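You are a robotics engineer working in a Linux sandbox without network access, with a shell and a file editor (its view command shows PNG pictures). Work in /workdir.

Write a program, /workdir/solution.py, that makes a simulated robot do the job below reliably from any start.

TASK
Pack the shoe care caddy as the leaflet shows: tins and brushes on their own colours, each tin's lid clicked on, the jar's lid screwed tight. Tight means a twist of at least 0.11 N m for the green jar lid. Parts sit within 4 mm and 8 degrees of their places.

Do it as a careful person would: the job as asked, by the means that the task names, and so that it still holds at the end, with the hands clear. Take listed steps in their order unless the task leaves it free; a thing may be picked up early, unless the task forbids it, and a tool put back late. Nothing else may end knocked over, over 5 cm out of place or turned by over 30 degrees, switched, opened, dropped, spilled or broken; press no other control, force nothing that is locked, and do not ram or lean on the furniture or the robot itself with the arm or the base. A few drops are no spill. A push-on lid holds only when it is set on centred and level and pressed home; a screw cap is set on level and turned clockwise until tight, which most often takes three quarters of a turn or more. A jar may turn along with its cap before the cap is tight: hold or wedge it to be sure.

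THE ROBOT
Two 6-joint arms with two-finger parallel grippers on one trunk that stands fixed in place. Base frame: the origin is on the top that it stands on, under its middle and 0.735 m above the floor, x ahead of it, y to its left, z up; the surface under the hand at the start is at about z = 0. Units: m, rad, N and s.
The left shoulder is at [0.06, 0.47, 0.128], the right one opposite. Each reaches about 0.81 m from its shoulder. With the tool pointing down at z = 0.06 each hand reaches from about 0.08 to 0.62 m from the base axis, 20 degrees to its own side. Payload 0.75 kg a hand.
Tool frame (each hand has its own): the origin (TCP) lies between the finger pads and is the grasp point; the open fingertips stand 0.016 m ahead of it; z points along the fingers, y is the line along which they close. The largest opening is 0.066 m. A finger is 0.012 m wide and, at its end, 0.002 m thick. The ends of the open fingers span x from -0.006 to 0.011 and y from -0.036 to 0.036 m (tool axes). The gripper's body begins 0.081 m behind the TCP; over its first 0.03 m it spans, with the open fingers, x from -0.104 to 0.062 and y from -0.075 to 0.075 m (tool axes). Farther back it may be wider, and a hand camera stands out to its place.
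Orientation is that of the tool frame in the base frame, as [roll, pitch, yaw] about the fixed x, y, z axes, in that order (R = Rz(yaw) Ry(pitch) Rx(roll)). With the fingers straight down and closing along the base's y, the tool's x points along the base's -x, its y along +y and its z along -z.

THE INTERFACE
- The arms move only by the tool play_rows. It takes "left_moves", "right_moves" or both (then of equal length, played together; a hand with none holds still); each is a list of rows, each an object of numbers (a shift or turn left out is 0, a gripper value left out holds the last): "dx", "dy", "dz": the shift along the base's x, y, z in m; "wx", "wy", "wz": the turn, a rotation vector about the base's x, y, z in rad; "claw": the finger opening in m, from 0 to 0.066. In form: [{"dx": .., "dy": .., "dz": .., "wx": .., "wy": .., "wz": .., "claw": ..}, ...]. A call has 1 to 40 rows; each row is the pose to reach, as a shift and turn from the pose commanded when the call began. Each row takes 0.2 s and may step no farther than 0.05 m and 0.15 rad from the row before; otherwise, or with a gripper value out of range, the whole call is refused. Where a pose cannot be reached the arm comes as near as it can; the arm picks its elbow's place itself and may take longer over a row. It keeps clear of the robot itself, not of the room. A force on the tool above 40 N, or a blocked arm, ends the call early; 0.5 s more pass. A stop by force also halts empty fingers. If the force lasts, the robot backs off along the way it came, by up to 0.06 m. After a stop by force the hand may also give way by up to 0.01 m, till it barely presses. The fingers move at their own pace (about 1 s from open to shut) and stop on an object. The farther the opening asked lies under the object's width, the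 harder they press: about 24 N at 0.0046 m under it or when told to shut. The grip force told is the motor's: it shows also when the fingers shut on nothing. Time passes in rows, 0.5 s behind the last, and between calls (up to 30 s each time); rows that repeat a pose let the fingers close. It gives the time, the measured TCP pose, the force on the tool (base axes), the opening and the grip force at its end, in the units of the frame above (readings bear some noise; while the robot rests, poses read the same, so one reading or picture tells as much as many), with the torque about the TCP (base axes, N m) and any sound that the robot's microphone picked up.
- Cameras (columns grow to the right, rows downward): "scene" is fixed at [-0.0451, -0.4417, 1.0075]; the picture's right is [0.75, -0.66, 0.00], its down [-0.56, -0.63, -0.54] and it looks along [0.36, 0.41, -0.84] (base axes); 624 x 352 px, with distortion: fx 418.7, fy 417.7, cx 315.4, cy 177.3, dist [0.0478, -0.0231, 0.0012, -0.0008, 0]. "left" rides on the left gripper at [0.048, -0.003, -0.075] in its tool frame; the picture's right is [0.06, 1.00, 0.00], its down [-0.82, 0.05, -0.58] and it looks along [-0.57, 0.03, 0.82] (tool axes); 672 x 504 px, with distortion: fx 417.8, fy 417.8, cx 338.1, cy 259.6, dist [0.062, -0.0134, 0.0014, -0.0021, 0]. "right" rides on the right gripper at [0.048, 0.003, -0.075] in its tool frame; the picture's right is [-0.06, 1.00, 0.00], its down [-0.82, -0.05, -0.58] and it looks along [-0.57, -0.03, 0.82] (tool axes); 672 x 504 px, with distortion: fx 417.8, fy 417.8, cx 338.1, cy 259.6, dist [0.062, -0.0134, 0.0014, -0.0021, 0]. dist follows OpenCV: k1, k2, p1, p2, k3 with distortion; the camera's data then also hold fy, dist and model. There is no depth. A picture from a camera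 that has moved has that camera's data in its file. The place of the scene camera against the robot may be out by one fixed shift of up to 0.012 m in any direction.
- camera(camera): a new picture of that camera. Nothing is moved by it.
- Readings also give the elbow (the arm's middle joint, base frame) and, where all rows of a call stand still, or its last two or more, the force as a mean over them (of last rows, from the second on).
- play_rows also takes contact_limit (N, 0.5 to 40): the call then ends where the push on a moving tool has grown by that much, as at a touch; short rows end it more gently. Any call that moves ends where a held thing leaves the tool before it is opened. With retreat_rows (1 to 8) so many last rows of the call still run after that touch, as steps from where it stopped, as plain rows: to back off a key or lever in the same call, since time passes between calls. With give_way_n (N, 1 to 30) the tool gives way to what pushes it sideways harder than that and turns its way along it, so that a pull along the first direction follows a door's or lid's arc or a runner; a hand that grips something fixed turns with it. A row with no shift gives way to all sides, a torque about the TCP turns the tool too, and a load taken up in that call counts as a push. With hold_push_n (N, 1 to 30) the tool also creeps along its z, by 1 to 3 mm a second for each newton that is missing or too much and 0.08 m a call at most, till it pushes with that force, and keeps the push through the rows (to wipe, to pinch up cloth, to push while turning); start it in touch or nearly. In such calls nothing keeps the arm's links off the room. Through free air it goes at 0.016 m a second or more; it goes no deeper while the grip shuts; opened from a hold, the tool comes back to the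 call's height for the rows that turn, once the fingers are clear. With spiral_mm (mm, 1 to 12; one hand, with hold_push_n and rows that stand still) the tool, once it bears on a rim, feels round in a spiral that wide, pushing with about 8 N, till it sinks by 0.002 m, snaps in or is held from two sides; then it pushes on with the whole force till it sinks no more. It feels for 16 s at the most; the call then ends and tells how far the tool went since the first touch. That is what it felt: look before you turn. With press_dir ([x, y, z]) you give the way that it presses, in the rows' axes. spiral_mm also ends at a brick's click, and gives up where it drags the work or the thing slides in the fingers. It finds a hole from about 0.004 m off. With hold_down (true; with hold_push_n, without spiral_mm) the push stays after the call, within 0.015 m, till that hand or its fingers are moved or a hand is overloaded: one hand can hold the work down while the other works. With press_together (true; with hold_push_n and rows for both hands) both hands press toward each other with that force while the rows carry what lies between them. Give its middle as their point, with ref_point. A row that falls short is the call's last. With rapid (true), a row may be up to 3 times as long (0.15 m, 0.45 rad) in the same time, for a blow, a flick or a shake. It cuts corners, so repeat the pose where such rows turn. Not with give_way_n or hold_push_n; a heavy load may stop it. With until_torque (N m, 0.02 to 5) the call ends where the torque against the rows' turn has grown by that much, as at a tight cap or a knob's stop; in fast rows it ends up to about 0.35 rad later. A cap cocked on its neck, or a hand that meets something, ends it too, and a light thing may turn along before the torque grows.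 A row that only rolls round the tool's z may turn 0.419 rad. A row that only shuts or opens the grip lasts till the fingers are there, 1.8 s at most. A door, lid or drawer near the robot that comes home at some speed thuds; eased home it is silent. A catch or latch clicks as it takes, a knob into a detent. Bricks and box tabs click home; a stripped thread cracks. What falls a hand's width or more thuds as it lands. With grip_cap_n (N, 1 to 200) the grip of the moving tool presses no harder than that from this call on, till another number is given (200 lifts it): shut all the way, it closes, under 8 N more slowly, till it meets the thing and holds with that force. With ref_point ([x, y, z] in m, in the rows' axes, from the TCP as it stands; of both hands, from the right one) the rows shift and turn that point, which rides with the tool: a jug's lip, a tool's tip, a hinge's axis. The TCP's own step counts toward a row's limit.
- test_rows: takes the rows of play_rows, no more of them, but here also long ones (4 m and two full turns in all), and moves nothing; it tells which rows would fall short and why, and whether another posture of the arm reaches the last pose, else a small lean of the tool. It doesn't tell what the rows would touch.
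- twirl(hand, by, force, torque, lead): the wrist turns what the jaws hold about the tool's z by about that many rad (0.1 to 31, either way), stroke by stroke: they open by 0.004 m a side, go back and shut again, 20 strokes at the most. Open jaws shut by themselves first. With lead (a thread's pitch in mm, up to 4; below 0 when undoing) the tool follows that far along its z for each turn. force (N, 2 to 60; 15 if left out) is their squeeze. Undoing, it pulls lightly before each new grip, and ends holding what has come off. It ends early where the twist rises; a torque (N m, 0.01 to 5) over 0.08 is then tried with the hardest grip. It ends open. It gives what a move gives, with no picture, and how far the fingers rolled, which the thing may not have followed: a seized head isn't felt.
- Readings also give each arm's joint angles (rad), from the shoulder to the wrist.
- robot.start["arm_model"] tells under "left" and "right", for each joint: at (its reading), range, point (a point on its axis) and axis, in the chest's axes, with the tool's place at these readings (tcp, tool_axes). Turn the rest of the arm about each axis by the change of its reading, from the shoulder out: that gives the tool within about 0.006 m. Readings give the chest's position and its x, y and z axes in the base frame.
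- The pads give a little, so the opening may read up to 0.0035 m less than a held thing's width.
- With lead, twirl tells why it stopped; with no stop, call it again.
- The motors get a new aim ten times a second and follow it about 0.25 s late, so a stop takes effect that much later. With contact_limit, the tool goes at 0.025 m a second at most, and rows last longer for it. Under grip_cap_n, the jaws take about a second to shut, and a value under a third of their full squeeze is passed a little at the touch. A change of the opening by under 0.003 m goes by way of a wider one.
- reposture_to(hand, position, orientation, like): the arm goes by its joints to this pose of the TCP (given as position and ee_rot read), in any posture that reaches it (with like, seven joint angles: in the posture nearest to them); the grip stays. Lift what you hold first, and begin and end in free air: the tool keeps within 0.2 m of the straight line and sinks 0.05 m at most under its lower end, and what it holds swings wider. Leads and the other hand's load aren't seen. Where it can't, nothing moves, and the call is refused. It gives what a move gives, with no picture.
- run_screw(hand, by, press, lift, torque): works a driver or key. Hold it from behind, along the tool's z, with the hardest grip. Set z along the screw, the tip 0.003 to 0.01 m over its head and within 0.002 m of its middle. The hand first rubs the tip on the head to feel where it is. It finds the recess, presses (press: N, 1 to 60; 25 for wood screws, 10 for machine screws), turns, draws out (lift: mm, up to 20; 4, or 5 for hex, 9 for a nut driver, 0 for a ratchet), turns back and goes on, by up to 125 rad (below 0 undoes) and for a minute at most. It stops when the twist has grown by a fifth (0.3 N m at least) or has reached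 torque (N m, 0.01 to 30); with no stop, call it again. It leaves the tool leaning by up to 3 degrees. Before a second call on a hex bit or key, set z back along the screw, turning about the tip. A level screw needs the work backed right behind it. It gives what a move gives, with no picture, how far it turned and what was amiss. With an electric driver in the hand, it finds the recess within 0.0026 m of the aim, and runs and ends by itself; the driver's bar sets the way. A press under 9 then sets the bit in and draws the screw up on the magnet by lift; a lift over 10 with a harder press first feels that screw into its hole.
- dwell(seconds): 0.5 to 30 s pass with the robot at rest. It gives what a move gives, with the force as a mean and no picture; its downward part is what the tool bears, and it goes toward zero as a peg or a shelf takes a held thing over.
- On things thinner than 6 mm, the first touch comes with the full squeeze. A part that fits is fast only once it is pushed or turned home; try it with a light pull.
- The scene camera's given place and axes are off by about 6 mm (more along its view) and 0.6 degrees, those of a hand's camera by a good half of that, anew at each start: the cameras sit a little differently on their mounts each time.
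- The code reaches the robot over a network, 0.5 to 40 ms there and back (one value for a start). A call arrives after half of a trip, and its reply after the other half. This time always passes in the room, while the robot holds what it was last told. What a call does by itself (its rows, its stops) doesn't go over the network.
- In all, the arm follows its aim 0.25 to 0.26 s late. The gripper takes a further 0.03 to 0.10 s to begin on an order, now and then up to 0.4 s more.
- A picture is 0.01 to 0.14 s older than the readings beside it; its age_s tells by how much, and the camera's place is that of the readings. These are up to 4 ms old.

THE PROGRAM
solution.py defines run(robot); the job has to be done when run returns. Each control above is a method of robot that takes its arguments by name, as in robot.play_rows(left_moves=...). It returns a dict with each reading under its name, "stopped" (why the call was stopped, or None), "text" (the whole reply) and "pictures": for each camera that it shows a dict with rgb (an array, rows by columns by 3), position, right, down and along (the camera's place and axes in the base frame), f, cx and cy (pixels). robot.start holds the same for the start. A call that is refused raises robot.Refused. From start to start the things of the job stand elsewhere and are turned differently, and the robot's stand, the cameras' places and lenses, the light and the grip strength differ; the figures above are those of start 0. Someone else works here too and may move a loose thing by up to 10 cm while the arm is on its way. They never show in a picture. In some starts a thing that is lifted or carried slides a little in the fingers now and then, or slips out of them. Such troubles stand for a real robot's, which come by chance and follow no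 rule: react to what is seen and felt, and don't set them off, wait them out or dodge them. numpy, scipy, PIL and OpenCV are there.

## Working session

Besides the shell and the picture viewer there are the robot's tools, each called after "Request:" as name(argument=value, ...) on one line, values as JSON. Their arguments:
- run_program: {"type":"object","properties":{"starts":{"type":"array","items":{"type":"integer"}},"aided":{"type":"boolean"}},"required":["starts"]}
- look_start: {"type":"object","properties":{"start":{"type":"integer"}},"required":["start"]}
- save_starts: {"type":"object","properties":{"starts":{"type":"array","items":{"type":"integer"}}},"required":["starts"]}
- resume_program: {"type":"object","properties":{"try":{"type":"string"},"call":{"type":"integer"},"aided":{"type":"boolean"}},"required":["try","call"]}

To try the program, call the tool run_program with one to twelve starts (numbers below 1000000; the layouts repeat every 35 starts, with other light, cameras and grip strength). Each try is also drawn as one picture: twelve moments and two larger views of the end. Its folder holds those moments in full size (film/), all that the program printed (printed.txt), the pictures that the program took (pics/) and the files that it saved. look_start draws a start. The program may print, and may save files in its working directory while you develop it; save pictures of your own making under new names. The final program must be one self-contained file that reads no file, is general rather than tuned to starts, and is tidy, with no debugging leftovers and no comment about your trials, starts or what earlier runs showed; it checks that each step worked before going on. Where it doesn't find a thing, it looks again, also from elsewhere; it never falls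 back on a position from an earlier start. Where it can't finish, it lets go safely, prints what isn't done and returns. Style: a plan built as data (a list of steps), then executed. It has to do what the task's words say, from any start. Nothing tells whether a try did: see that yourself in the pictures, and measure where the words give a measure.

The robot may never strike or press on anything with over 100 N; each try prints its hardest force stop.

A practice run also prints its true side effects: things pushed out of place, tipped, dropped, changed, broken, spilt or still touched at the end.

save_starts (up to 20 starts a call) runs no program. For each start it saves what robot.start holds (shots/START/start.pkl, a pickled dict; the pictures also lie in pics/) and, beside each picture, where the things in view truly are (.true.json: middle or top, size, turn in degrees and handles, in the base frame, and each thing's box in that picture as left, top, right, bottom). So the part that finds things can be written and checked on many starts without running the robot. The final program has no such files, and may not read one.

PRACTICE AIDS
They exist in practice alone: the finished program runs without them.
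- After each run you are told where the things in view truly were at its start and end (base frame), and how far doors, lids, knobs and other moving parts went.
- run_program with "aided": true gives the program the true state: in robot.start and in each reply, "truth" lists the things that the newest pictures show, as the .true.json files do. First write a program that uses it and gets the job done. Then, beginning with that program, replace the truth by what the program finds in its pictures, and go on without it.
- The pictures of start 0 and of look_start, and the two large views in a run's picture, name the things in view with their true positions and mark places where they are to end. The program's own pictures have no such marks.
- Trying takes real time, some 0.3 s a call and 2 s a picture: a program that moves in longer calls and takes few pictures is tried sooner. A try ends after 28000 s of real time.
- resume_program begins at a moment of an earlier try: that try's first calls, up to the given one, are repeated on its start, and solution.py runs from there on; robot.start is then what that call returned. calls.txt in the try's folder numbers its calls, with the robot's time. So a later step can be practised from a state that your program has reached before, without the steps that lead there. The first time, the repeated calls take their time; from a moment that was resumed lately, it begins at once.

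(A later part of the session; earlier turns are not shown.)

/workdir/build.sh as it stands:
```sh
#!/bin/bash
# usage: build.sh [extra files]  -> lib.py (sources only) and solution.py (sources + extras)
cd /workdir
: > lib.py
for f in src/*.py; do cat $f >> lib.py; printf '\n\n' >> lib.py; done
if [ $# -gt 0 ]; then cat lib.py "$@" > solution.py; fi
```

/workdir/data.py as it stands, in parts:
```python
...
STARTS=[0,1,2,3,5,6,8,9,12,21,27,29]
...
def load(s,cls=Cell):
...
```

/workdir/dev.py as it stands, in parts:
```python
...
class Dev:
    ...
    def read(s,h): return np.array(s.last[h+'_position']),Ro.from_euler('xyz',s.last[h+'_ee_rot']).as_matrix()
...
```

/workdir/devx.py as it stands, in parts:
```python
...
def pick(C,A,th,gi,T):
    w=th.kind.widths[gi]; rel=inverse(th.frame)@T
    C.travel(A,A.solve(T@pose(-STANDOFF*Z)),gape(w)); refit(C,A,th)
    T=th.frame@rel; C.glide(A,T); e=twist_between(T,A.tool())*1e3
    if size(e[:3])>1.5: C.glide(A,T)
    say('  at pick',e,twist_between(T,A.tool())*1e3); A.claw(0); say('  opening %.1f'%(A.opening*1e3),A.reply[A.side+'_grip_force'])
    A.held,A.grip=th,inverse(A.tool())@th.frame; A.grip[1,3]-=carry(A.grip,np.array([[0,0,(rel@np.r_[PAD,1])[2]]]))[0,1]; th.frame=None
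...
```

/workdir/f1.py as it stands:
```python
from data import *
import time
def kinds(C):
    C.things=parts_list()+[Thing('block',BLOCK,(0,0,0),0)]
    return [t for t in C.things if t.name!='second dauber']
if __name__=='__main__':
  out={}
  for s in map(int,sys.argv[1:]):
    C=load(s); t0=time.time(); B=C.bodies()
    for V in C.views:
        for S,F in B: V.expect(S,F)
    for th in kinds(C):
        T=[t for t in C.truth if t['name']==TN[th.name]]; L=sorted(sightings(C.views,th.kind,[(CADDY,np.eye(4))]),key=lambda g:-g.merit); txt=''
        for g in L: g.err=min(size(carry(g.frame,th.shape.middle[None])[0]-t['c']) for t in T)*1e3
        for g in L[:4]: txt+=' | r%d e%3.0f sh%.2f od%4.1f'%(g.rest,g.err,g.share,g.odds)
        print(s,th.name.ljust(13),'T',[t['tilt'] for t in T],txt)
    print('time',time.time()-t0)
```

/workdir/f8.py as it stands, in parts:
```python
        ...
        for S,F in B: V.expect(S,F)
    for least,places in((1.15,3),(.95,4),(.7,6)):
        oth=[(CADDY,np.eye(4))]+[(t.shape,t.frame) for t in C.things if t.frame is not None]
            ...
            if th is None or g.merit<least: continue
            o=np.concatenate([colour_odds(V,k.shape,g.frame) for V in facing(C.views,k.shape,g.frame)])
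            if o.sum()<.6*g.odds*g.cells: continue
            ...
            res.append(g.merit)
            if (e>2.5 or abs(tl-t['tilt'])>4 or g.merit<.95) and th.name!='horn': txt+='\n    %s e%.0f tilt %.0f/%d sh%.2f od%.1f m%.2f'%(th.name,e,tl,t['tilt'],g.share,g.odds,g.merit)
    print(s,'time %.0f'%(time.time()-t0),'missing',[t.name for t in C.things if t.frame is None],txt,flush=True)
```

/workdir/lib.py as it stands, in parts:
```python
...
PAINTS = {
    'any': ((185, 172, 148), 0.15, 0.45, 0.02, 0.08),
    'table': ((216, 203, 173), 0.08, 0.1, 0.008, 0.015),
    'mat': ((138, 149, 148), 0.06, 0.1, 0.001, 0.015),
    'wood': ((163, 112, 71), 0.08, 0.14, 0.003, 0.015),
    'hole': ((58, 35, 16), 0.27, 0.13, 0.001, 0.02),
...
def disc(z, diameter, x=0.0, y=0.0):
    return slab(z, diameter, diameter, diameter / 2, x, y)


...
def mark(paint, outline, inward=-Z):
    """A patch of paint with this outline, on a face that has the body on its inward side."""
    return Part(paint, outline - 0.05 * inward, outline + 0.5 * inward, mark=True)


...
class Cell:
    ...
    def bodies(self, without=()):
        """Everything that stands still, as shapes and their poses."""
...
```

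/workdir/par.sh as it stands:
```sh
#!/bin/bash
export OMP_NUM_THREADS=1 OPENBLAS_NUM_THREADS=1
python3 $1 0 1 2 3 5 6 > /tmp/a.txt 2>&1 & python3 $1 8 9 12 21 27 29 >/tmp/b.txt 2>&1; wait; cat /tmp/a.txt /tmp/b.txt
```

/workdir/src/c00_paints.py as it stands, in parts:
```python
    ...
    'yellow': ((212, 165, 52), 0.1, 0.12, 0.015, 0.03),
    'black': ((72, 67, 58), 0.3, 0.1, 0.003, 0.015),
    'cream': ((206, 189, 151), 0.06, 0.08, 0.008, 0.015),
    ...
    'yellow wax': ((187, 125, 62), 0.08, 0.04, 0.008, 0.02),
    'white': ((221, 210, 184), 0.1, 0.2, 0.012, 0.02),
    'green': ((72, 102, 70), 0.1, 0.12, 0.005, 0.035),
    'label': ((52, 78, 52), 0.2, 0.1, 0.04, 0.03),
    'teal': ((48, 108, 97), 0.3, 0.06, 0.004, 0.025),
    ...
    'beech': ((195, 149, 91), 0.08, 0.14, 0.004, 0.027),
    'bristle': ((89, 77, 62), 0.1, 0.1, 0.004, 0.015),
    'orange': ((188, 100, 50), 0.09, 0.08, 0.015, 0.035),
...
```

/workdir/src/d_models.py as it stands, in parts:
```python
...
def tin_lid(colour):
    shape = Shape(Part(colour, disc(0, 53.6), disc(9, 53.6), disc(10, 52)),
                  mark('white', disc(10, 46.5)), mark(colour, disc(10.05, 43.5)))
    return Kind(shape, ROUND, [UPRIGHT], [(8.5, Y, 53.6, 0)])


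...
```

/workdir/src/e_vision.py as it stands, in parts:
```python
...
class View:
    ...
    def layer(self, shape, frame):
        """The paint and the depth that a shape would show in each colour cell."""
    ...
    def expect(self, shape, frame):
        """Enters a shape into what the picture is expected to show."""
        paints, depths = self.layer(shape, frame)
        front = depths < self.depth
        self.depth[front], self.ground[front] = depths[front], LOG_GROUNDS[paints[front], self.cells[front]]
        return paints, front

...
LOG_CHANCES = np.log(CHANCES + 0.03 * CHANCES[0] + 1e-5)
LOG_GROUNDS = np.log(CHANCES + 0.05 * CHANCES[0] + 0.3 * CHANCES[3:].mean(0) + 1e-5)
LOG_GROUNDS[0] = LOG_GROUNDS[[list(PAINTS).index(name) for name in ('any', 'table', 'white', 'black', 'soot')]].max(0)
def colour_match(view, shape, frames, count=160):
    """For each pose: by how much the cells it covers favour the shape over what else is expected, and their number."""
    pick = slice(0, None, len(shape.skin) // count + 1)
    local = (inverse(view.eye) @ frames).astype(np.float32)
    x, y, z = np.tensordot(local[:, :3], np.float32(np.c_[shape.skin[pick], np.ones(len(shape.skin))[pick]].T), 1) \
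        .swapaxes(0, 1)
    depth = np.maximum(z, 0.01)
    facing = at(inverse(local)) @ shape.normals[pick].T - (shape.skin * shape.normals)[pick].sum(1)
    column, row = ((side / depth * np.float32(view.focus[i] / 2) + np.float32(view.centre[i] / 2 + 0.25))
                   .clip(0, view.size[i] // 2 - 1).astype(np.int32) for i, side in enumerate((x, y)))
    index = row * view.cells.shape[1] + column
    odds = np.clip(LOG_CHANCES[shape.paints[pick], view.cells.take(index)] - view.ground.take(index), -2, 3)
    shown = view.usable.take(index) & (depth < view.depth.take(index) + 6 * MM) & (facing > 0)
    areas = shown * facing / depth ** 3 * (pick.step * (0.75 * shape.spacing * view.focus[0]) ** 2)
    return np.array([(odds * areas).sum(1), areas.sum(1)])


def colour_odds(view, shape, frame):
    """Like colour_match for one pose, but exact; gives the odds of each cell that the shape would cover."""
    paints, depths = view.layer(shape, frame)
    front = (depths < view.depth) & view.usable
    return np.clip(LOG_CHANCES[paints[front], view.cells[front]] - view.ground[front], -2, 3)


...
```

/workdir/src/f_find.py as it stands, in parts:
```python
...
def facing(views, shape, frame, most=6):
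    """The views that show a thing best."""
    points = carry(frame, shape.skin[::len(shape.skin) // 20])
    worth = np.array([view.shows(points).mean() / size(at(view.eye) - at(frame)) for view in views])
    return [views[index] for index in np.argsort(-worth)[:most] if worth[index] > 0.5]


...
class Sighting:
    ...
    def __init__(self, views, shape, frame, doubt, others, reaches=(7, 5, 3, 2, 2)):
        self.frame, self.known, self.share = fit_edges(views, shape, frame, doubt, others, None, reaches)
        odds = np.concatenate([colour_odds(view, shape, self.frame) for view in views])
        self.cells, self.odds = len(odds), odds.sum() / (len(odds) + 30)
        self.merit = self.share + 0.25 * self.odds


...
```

```bash
cd /workdir && cat > /tmp/ed.py <<'E'
s=open('src/e_vision.py').read()
s=s.replace("LOG_GROUNDS = np.log(","TELLING = np.array([0.2 if name in ('white', 'grey') else 1.0 for name in PAINTS])\nLOG_GROUNDS = np.log(")
s=s.replace("areas = shown * facing / depth ** 3 * (pick.step * (0.75 * shape.spacing * view.focus[0]) ** 2)","areas = shown * facing / depth ** 3 * (TELLING[shape.paints[pick]] * pick.step\n                                           * (0.75 * shape.spacing * view.focus[0]) ** 2)")
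s=s.replace('''"""Like colour_match for one pose, but exact; gives the odds of each cell that the shape would cover."""''','''"""Like colour_match for one pose, but exact."""''')
s=s.replace("    return np.clip(LOG_CHANCES[paints[front], view.cells[front]] - view.ground[front], -2, 3)","    odds, weights = LOG_CHANCES[paints[front], view.cells[front]] - view.ground[front], TELLING[paints[front]]\n    return np.array([np.clip(odds, -2, 3) @ weights, weights.sum()])")
open('src/e_vision.py','w').write(s)
s=open('src/f_find.py').read()
s=s.replace("""        odds = np.concatenate([colour_odds(view, shape, self.frame) for view in views])
        self.cells, self.odds = len(odds), odds.sum() / (len(odds) + 30)
        self.merit = self.share + 0.25 * self.odds""","""        odds, self.cells = sum(colour_odds(view, shape, self.frame) for view in views)
        self.odds = odds / (self.cells + 30)
        self.merit = self.share + 0.2 * min(self.odds, 5 * self.share)""")
open('src/f_find.py','w').write(s)
s=open('f8.py').read()
s=s.replace("o=np.concatenate([colour_odds(V,k.shape,g.frame) for V in facing(C.views,k.shape,g.frame)])","o=sum(colour_odds(V,k.shape,g.frame) for V in facing(C.views,k.shape,g.frame))[0]").replace("((1.15,3),(.95,4),(.7,6))","((1.05,3),(.9,4),(.7,6))").replace("g.merit<.95","g.merit<.85")
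open('f8.py','w').write(s)
E
python3 /tmp/ed.py; ./build.sh; ./par.sh f8.py
```

```text
0 time 15 missing [] 
1 time 15 missing ['jar'] 
2 time 14 missing [] 
    black brush e1 tilt 7/8 sh0.67 od0.9 m0.84
3 time 22 missing ['jar'] 
    black brush e1 tilt 9/8 sh0.54 od1.4 m0.82
5 time 21 missing [] 
    beige brush e1 tilt 4/0 sh0.76 od2.6 m1.17
    black brush e4 tilt 0/0 sh0.62 od1.8 m0.98
6 time 19 missing ['second dauber', 'horn'] 
    beige brush e2 tilt 6/0 sh0.79 od2.5 m1.20
    jar e3 tilt 1/0 sh0.72 od2.2 m1.06
    black brush e1 tilt 5/0 sh0.62 od2.5 m1.02
8 time 12 missing [] 
    blue tin e3 tilt 0/0 sh0.75 od1.7 m1.08
9 time 18 missing [] 
    black brush e3 tilt 10/0 sh0.64 od2.5 m1.05
12 time 16 missing [] 
    jar lid e3 tilt 0/0 sh0.70 od2.5 m1.20
    red tin e3 tilt 0/0 sh0.69 od1.9 m1.07
    black brush e2 tilt 10/6 sh0.61 od1.8 m0.97
    jar e1 tilt 0/0 sh0.59 od0.9 m0.77
21 time 20 missing ['second dauber'] 
    jar e3 tilt 1/0 sh0.74 od1.0 m0.84
27 time 16 missing [] 
    jar e0 tilt 0/0 sh0.62 od1.1 m0.83
29 time 14 missing [] 
```

```bash
cd /workdir && cat > /tmp/t.py <<'E'
import sys; sys.path.insert(0,'/workdir')
from data import *
from f1 import kinds
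P=pickle.load(open('poses.pkl','rb')); names=list(PAINTS); allc={}
for s in STARTS:
    C=load(s); K={t.name:t for t in kinds(C)}
    for V in C.views:
        for b in C.bodies(): V.expect(*b)
    for n,F in P[s]:
        if (s,n) in[(1,'eraser'),(0,'beige brush'),(1,'jar')] or n=='horn': continue
        S=K[n].shape; acc={}
        for V in facing(C.views,S,F):
            p,d=V.layer(S,F); m=(d<V.depth)&V.usable; g=[A.gain for A in C.arms if A.side==V.side][0]
            for k in np.unique(p[m]):
                mm=m&(p==k); acc.setdefault(names[k],[]).append(np.c_[V.colours[mm]*g,np.clip(LOG_CHANCES[k,V.cells[mm]]-V.ground[mm],-2,3)])
        for k in acc:
            a=np.vstack(acc[k]); allc.setdefault((k,n),[]).append(a[np.random.default_rng(0).integers(len(a),size=1500)])
for k,v in allc.items():
    a=np.vstack(v); o=np.argsort(a[:,:3].sum(1)); print(k,'odds by start',np.array([x[:,3].mean() for x in v]),*[np.median(a[o[int(len(o)*f):int(len(o)*(f+.1))],:3],0).astype(int) for f in(.05,.45,.85)])
pickle.dump(allc,open('paintpix2.pkl','wb'))
E
python3 /tmp/t.py
```

```text
('beech', 'first dauber') odds by start [2.2 2.6 2.8 2.3 2.3 2.5 2.2 1.6 2.5 2.  2.1 2.3 2.1 2.3 2.3 2.8 2.1 1.8 2.7 2.3 2.7 2.5 2.9 2.3] [101  76  47] [143 107  67] [195 158 106]
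('bristle', 'first dauber') odds by start [1.3 0.6 1.7 2.3 1.  0.8 1.5 2.  1.4 2.  1.7 1.6 2.1 2.3 1.9 1.8 2.2 1.3 1.7 0.8 1.5 0.2 1.6 1.4] [59 50 39] [83 72 60] [129 116  99]
('purple', 'eraser') odds by start [2.5 2.4 2.5 1.7 2.4 2.3 2.  2.8 1.9 2.1 2.3] [59 42 59] [94 76 92] [148 125 144]
('grey', 'eraser') odds by start [-0.2  0.7  1.6 -0.5  1.   0.4 -0.2 -0.5 -0.1  1.   1.2] [86 77 62] [188 177 151] [214 202 176]
('white', 'stick') odds by start [ 1.6  0.6  0.8  0.9  0.8 -0.1  1.5  0.3  0.8  0.1 -0.3  0.2] [150 138 114] [204 197 178] [242 235 217]
('teal', 'stick') odds by start [2.6 2.6 2.6 2.7 2.4 1.9 2.5 2.4 2.6 2.1 2.5 2.6] [34 63 57] [55 96 86] [ 86 156 146]
('black', 'black brush') odds by start [2.6 2.5 0.7 1.4 1.4 2.5 2.8 2.8 1.6 2.2 2.5 2.4] [56 52 45] [89 84 74] [141 133 121]
('soot', 'black brush') odds by start [1.8 2.2 2.  1.1 2.5 1.9 2.  1.5 2.  1.7 2.3 2.1] [14 12  9] [32 31 27] [67 66 64]
('white', 'jar') odds by start [ 2.5  2.  -1.   2.4  2.3  2.1  2.2  0.9  0.6  1.2  2.1] [126 121 100] [204 195 169] [240 232 205]
('label', 'jar') odds by start [2.1 1.9 0.3 1.6 1.6 1.5 1.7 0.8 1.2 1.3 1. ] [47 58 42] [85 94 73] [148 151 124]
('green', 'jar lid') odds by start [2.6 2.6 2.  2.8 2.9 2.6 2.5 2.7 2.6 2.3 2.6 2.1] [49 66 50] [69 97 70] [ 84 112  83]
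('red', 'red tin') odds by start [1.3 0.8 0.4 1.4 0.1 1.5 1.1 0.8 0.2 1.  0.6 1.1] [91 37 32] [117  62  52] [174 152 129]
('red wax', 'red tin') odds by start [2.5 2.9 2.9 2.5 2.8 2.8 2.8 2.9 2.8 2.6 2.9 2.8] [91 53 42] [104  62  51] [115  77  63]
('red', 'red lid') odds by start [2.2 2.3 2.2 2.2 2.2 2.4 2.4 1.8 2.4 2.5 1.9 2.4] [116  49  41] [168  70  57] [208 135 115]
('white', 'red lid') odds by start [-1.8 -1.8 -0.9 -1.  -1.7 -1.8 -1.  -1.8 -1.6 -1.6 -1.8 -1. ] [173 101  79] [207 139 110] [241 183 153]
('blue', 'blue tin') odds by start [ 1.   1.   1.2  0.9  1.1  1.2  0.7  1.2  0.9  0.8 -0.1  0.9] [34 45 61] [63 73 89] [169 163 145]
('blue wax', 'blue tin') odds by start [2.6 2.7 2.4 2.3 2.5 2.9 2.2 2.8 2.6 2.6 2.6 2.7] [61 59 61] [70 67 70] [99 95 93]
('blue', 'blue lid') odds by start [2.5 2.8 2.5 2.5 2.6 2.4 2.7 2.4 2.7 2.6 2.6 2.7] [55 73 98] [ 76  97 129] [147 153 163]
('white', 'blue lid') odds by start [-1.6 -0.6 -1.7 -1.3 -1.3 -1.7 -1.  -1.8 -0.3 -1.1 -0.4 -1. ] [117 126 136] [152 159 164] [190 195 197]
('yellow', 'yellow tin') odds by start [0.8 1.1 1.7 2.2 2.2 1.4 1.5 1.4 1.7 2.1 2.3 1.1] [109  83  37] [167 127  51] [196 173 134]
('yellow wax', 'yellow tin') odds by start [2.9 2.7 2.9 2.4 2.8 2.2 2.8 2.7 2.7 2.7 2.5 2.9] [154 101  50] [176 117  61] [194 142  92]
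('yellow', 'yellow lid') odds by start [2.5 2.9 2.8 2.5 2.9 2.8 2.8 2.9 2.9 2.4 2.9 2.4] [160 127  52] [220 179  64] [239 210 124]
('white', 'yellow lid') odds by start [-1.  -1.2 -1.6 -0.7 -1.5 -1.3 -1.3 -1.3 -1.4 -1.3 -1.9 -1.1] [206 174  74] [233 201 106] [258 229 145]
('hole', 'block') odds by start [1.  0.7 0.9 1.1 1.1 1.  0.9 1.3 1.2 1.3 1.1 1. ] [33 19  6] [91 59 30] [172 122  79]
('beech', 'block') odds by start [2.5 2.5 2.6 2.7 2.6 2.5 2.6 2.6 2.4 2.6 2.6 2.6] [136  98  63] [190 149  94] [209 172 110]
('beech', 'beige brush') odds by start [2.3 2.8 2.5 2.6 2.6 2.6 2.6 2.5 2.6 2.8 2.7] [138 104  67] [195 155 100] [216 178 120]
('tan', 'beige brush') odds by start [1.  1.8 1.1 2.  2.  2.2 2.4 1.6 1.5 1.7 2.2] [37 31 21] [64 56 41] [120 108  90]
```

```bash
cd /workdir && cat > /tmp/ed.py <<'E'
s=open('src/c00_paints.py').read()
s=s.replace("'label': ((52, 78, 52), 0.2, 0.1, 0.04, 0.03)","'label': ((70, 88, 64), 0.22, 0.08, 0.05, 0.02)")
s=s.replace("'black': ((72, 67, 58), 0.3, 0.1, 0.003, 0.015)","'black': ((82, 77, 67), 0.3, 0.1, 0.01, 0.015)")
s=s.replace("'bristle': ((89, 77, 62), 0.1, 0.1, 0.004, 0.015)","'bristle': ((88, 76, 62), 0.15, 0.1, 0.008, 0.015)")
s=s.replace("'white': ((221, 210, 184), 0.1, 0.2, 0.012, 0.02)","'white': ((221, 210, 184), 0.1, 0.25, 0.008, 0.02)")
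open('src/c00_paints.py','w').write(s)
s=open('src/d_models.py').read()
s=s.replace("mark('white', disc(10, 46.5)), mark(colour, disc(10.05, 43.5))","mark(colour, disc(10, 46.5)), mark(colour, disc(10, 43.5))")
open('src/d_models.py','w').write(s)
E
python3 /tmp/ed.py; ./build.sh; python3 f10.py 3:jar 1:jar "6:first dauber" "21:first dauber"; cat tune.py | head -50
```

```text
from lib import *; import pickle,time
from scipy.spatial import cKDTree
np.set_printoptions(linewidth=200,suppress=True,precision=2)
def dec(png): return cv2.imdecode(np.frombuffer(png,np.uint8),1)[...,::-1].copy()
def oldviews():
    R=[]
    for o in pickle.load(open('views.pkl','rb')):
        V=View(dict(o['pic'],rgb=dec(o['png'])),o['eye']); V.free&=np.unpackbits(o['mask']).reshape(504,672)==0; V.o=o; R.append(V)
    return R
def tune(build,P,items,doubt,keys=None,iters=4,reaches=(3,2,2),reg=0.5,pivot_eye=False,verbose=True):
    """items: list of [view, frame, others]; frames are refit"""
    P=dict(P); keys=keys or list(P)
    for it in range(iters):
        S=build(**P); Ss=[build(**{**P,k:P[k]+.1}) for k in keys]
        H=np.zeros((len(keys),)*2); b=np.zeros(len(keys)); rr=[]; prior=np.linalg.inv(doubt); sh=[]
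        for item in items:
            V,F0,oth=item[:3]
            piv=at(V.eye) if pivot_eye else carry(F0,S.middle[None])[0]
            F,_,s=fit_edges(V,S,F0,doubt,oth,piv,reaches); sh.append(s); item[3:]=[F]
            pts,px,n,l=V.contour(S,F,oth)
            if len(pts)<10: continue
            g=V.nearest_edges(px,n,reaches[-1]); ok=np.isfinite(g); pts,px,n,l,g=pts[ok],px[ok],n[ok],l[ok],g[ok]
            if len(pts)<10: continue
            w=np.minimum(l/8,1)/(.16+g*g)/3; A=V.slopes(pts,n,piv); B=[]
            for S2 in Ss:
                p2=carry(F,S2.outline(carry(inverse(F),at(V.eye)[None])[0])[:,:3]); d,i=cKDTree(p2).query(pts)
                B.append(np.clip(((V.project(p2[i])[0]-px)*n).sum(1)/.1,-12,12)*(d<.0004))
            B=np.array(B).T; AB=A.T@(B*w[:,None]); K=np.linalg.inv(A.T@(A*w[:,None])+prior)
            H+=B.T@(B*w[:,None])-AB.T@K@AB; b+=B.T@(w*g); rr.append(g)
        d=np.linalg.solve(H+reg*np.eye(len(keys)),b)
        for k,x in zip(keys,d): P[k]=round(float(P[k]+np.clip(1.3*x,-1,1)),2)
    if verbose: print(len(items),'med',np.median(np.abs(np.concatenate(rr))).round(3),'share',np.mean(sh).round(2),{k:(P[k],float(s.round(2))) for k,s in zip(keys,np.sqrt(np.diag(np.linalg.inv(H+1e-3*np.eye(len(keys))))))})
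    return P
def draw(V,items,k=1,box=None,col=(0,255,0)):
    im=V.rgb[...,::-1].copy(); x0,y0=0,0
    if box is not None:
        x0,y0,r=box; x0-=r; y0-=r; k=k/(2*r); im=cv2.warpAffine(im,np.array([[k,0,-k*x0],[0,k,-k*y0]]),(int(round(2*r*k)),)*2,flags=cv2.INTER_CUBIC)
    elif k!=1: im=cv2.warpAffine(im,np.array([[k,0,0],[0,k,0.]]),None if 0 else (int(im.shape[1]*k),int(im.shape[0]*k)),flags=cv2.INTER_CUBIC)
    for S,F,*o in items:
        for u in V.contour(S,F,o[0] if o else ())[1]: cv2.circle(im,tuple(np.rint((u-[x0,y0])*k*8).astype(int).tolist()),6,col,-1,cv2.LINE_AA,3)
    return imTraceback (most recent call last):
  File "/workdir/f10.py", line 9, in <module>
    fr,rs=guesses(C.views,kind); o,c=sum(colour_match(V,S,fr,40) for V in C.views); m=o/(c+1e5*S.reach**2); mid=carry(fr,S.middle[None])[:,0]
    ^^^^^
ValueError: too many values to unpack (expected 2)
```

```bash
cd /workdir && sed -i 's/fr,rs=guesses/fr=guesses/; s/1e5\*S.reach/5e4*S.reach/g' f10.py && ./par.sh f8.py; python3 f10.py 3:jar 1:jar "6:first dauber" "21:first dauber"
```

```text
0 time 32 missing [] 
1 time 16 missing ['jar'] 
2 time 13 missing [] 
3 time 26 missing ['second dauber', 'jar'] 
    beige brush e3 tilt 7/0 sh0.70 od2.4 m1.07
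5 time 17 missing [] 
    black brush e4 tilt 0/0 sh0.61 od2.0 m1.01
6 time 17 missing ['horn'] 
    beige brush e2 tilt 6/0 sh0.80 od2.5 m1.20
    black brush e3 tilt 3/0 sh0.68 od2.3 m1.05
8 time 15 missing [] 
    jar lid e3 tilt 22/21 sh0.77 od2.4 m1.25
    blue tin e3 tilt 0/0 sh0.75 od1.6 m1.08
9 time 24 missing [] 
12 time 17 missing [] 
    jar lid e3 tilt 0/0 sh0.69 od2.5 m1.19
    red tin e3 tilt 0/0 sh0.70 od1.9 m1.07
    black brush e2 tilt 11/6 sh0.62 od2.1 m1.05
    jar e0 tilt 0/0 sh0.59 od1.0 m0.79
21 time 20 missing [] 
    jar e1 tilt 0/0 sh0.63 od1.0 m0.84
27 time 17 missing [] 
    blue lid e1 tilt 8/12 sh0.74 od2.5 m1.24
    jar e3 tilt 0/0 sh0.72 od1.4 m0.90
29 time 12 missing [] 
    blue lid e2 tilt 8/12 sh0.84 od2.6 m1.36
3:jar [262.7 347.   -0.8] true sh 0.61 od -0.0 cells 1211 m 0.03 guesses near 167 best near 0.69 best 1.66 [226.1  69.6  24.5]
1:jar [187.3 284.5   7.1] true sh 0.65 od 0.8 cells 1611 m 1.13 guesses near 111 best near 1.05 best 1.12 [ 230.2 -211.8   22. ]
6:first dauber [ 160.6 -276.6    8.1] true sh 0.84 od 1.9 cells 2328 m 1.95 guesses near 67 best near 1.80 best 1.80 [ 162.9 -275.9   60. ]
6:first dauber [-128.6 -427.5    7. ] true sh 0.86 od 1.9 cells 900 m 1.59 guesses near 54 best near 1.56 best 1.80 [ 162.9 -275.9   60. ]
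21:first dauber [-108.6 -441.1    5.6] true sh 0.85 od 2.5 cells 809 m 1.92 guesses near 19 best near 0.51 best 1.85 [ 144.4 -169.1   60. ]
21:first dauber [ 144.3 -168.9    6.7] true sh 0.77 od 1.7 cells 3548 m 1.95 guesses near 151 best near 1.85 best 1.85 [ 144.4 -169.1   60. ]
```

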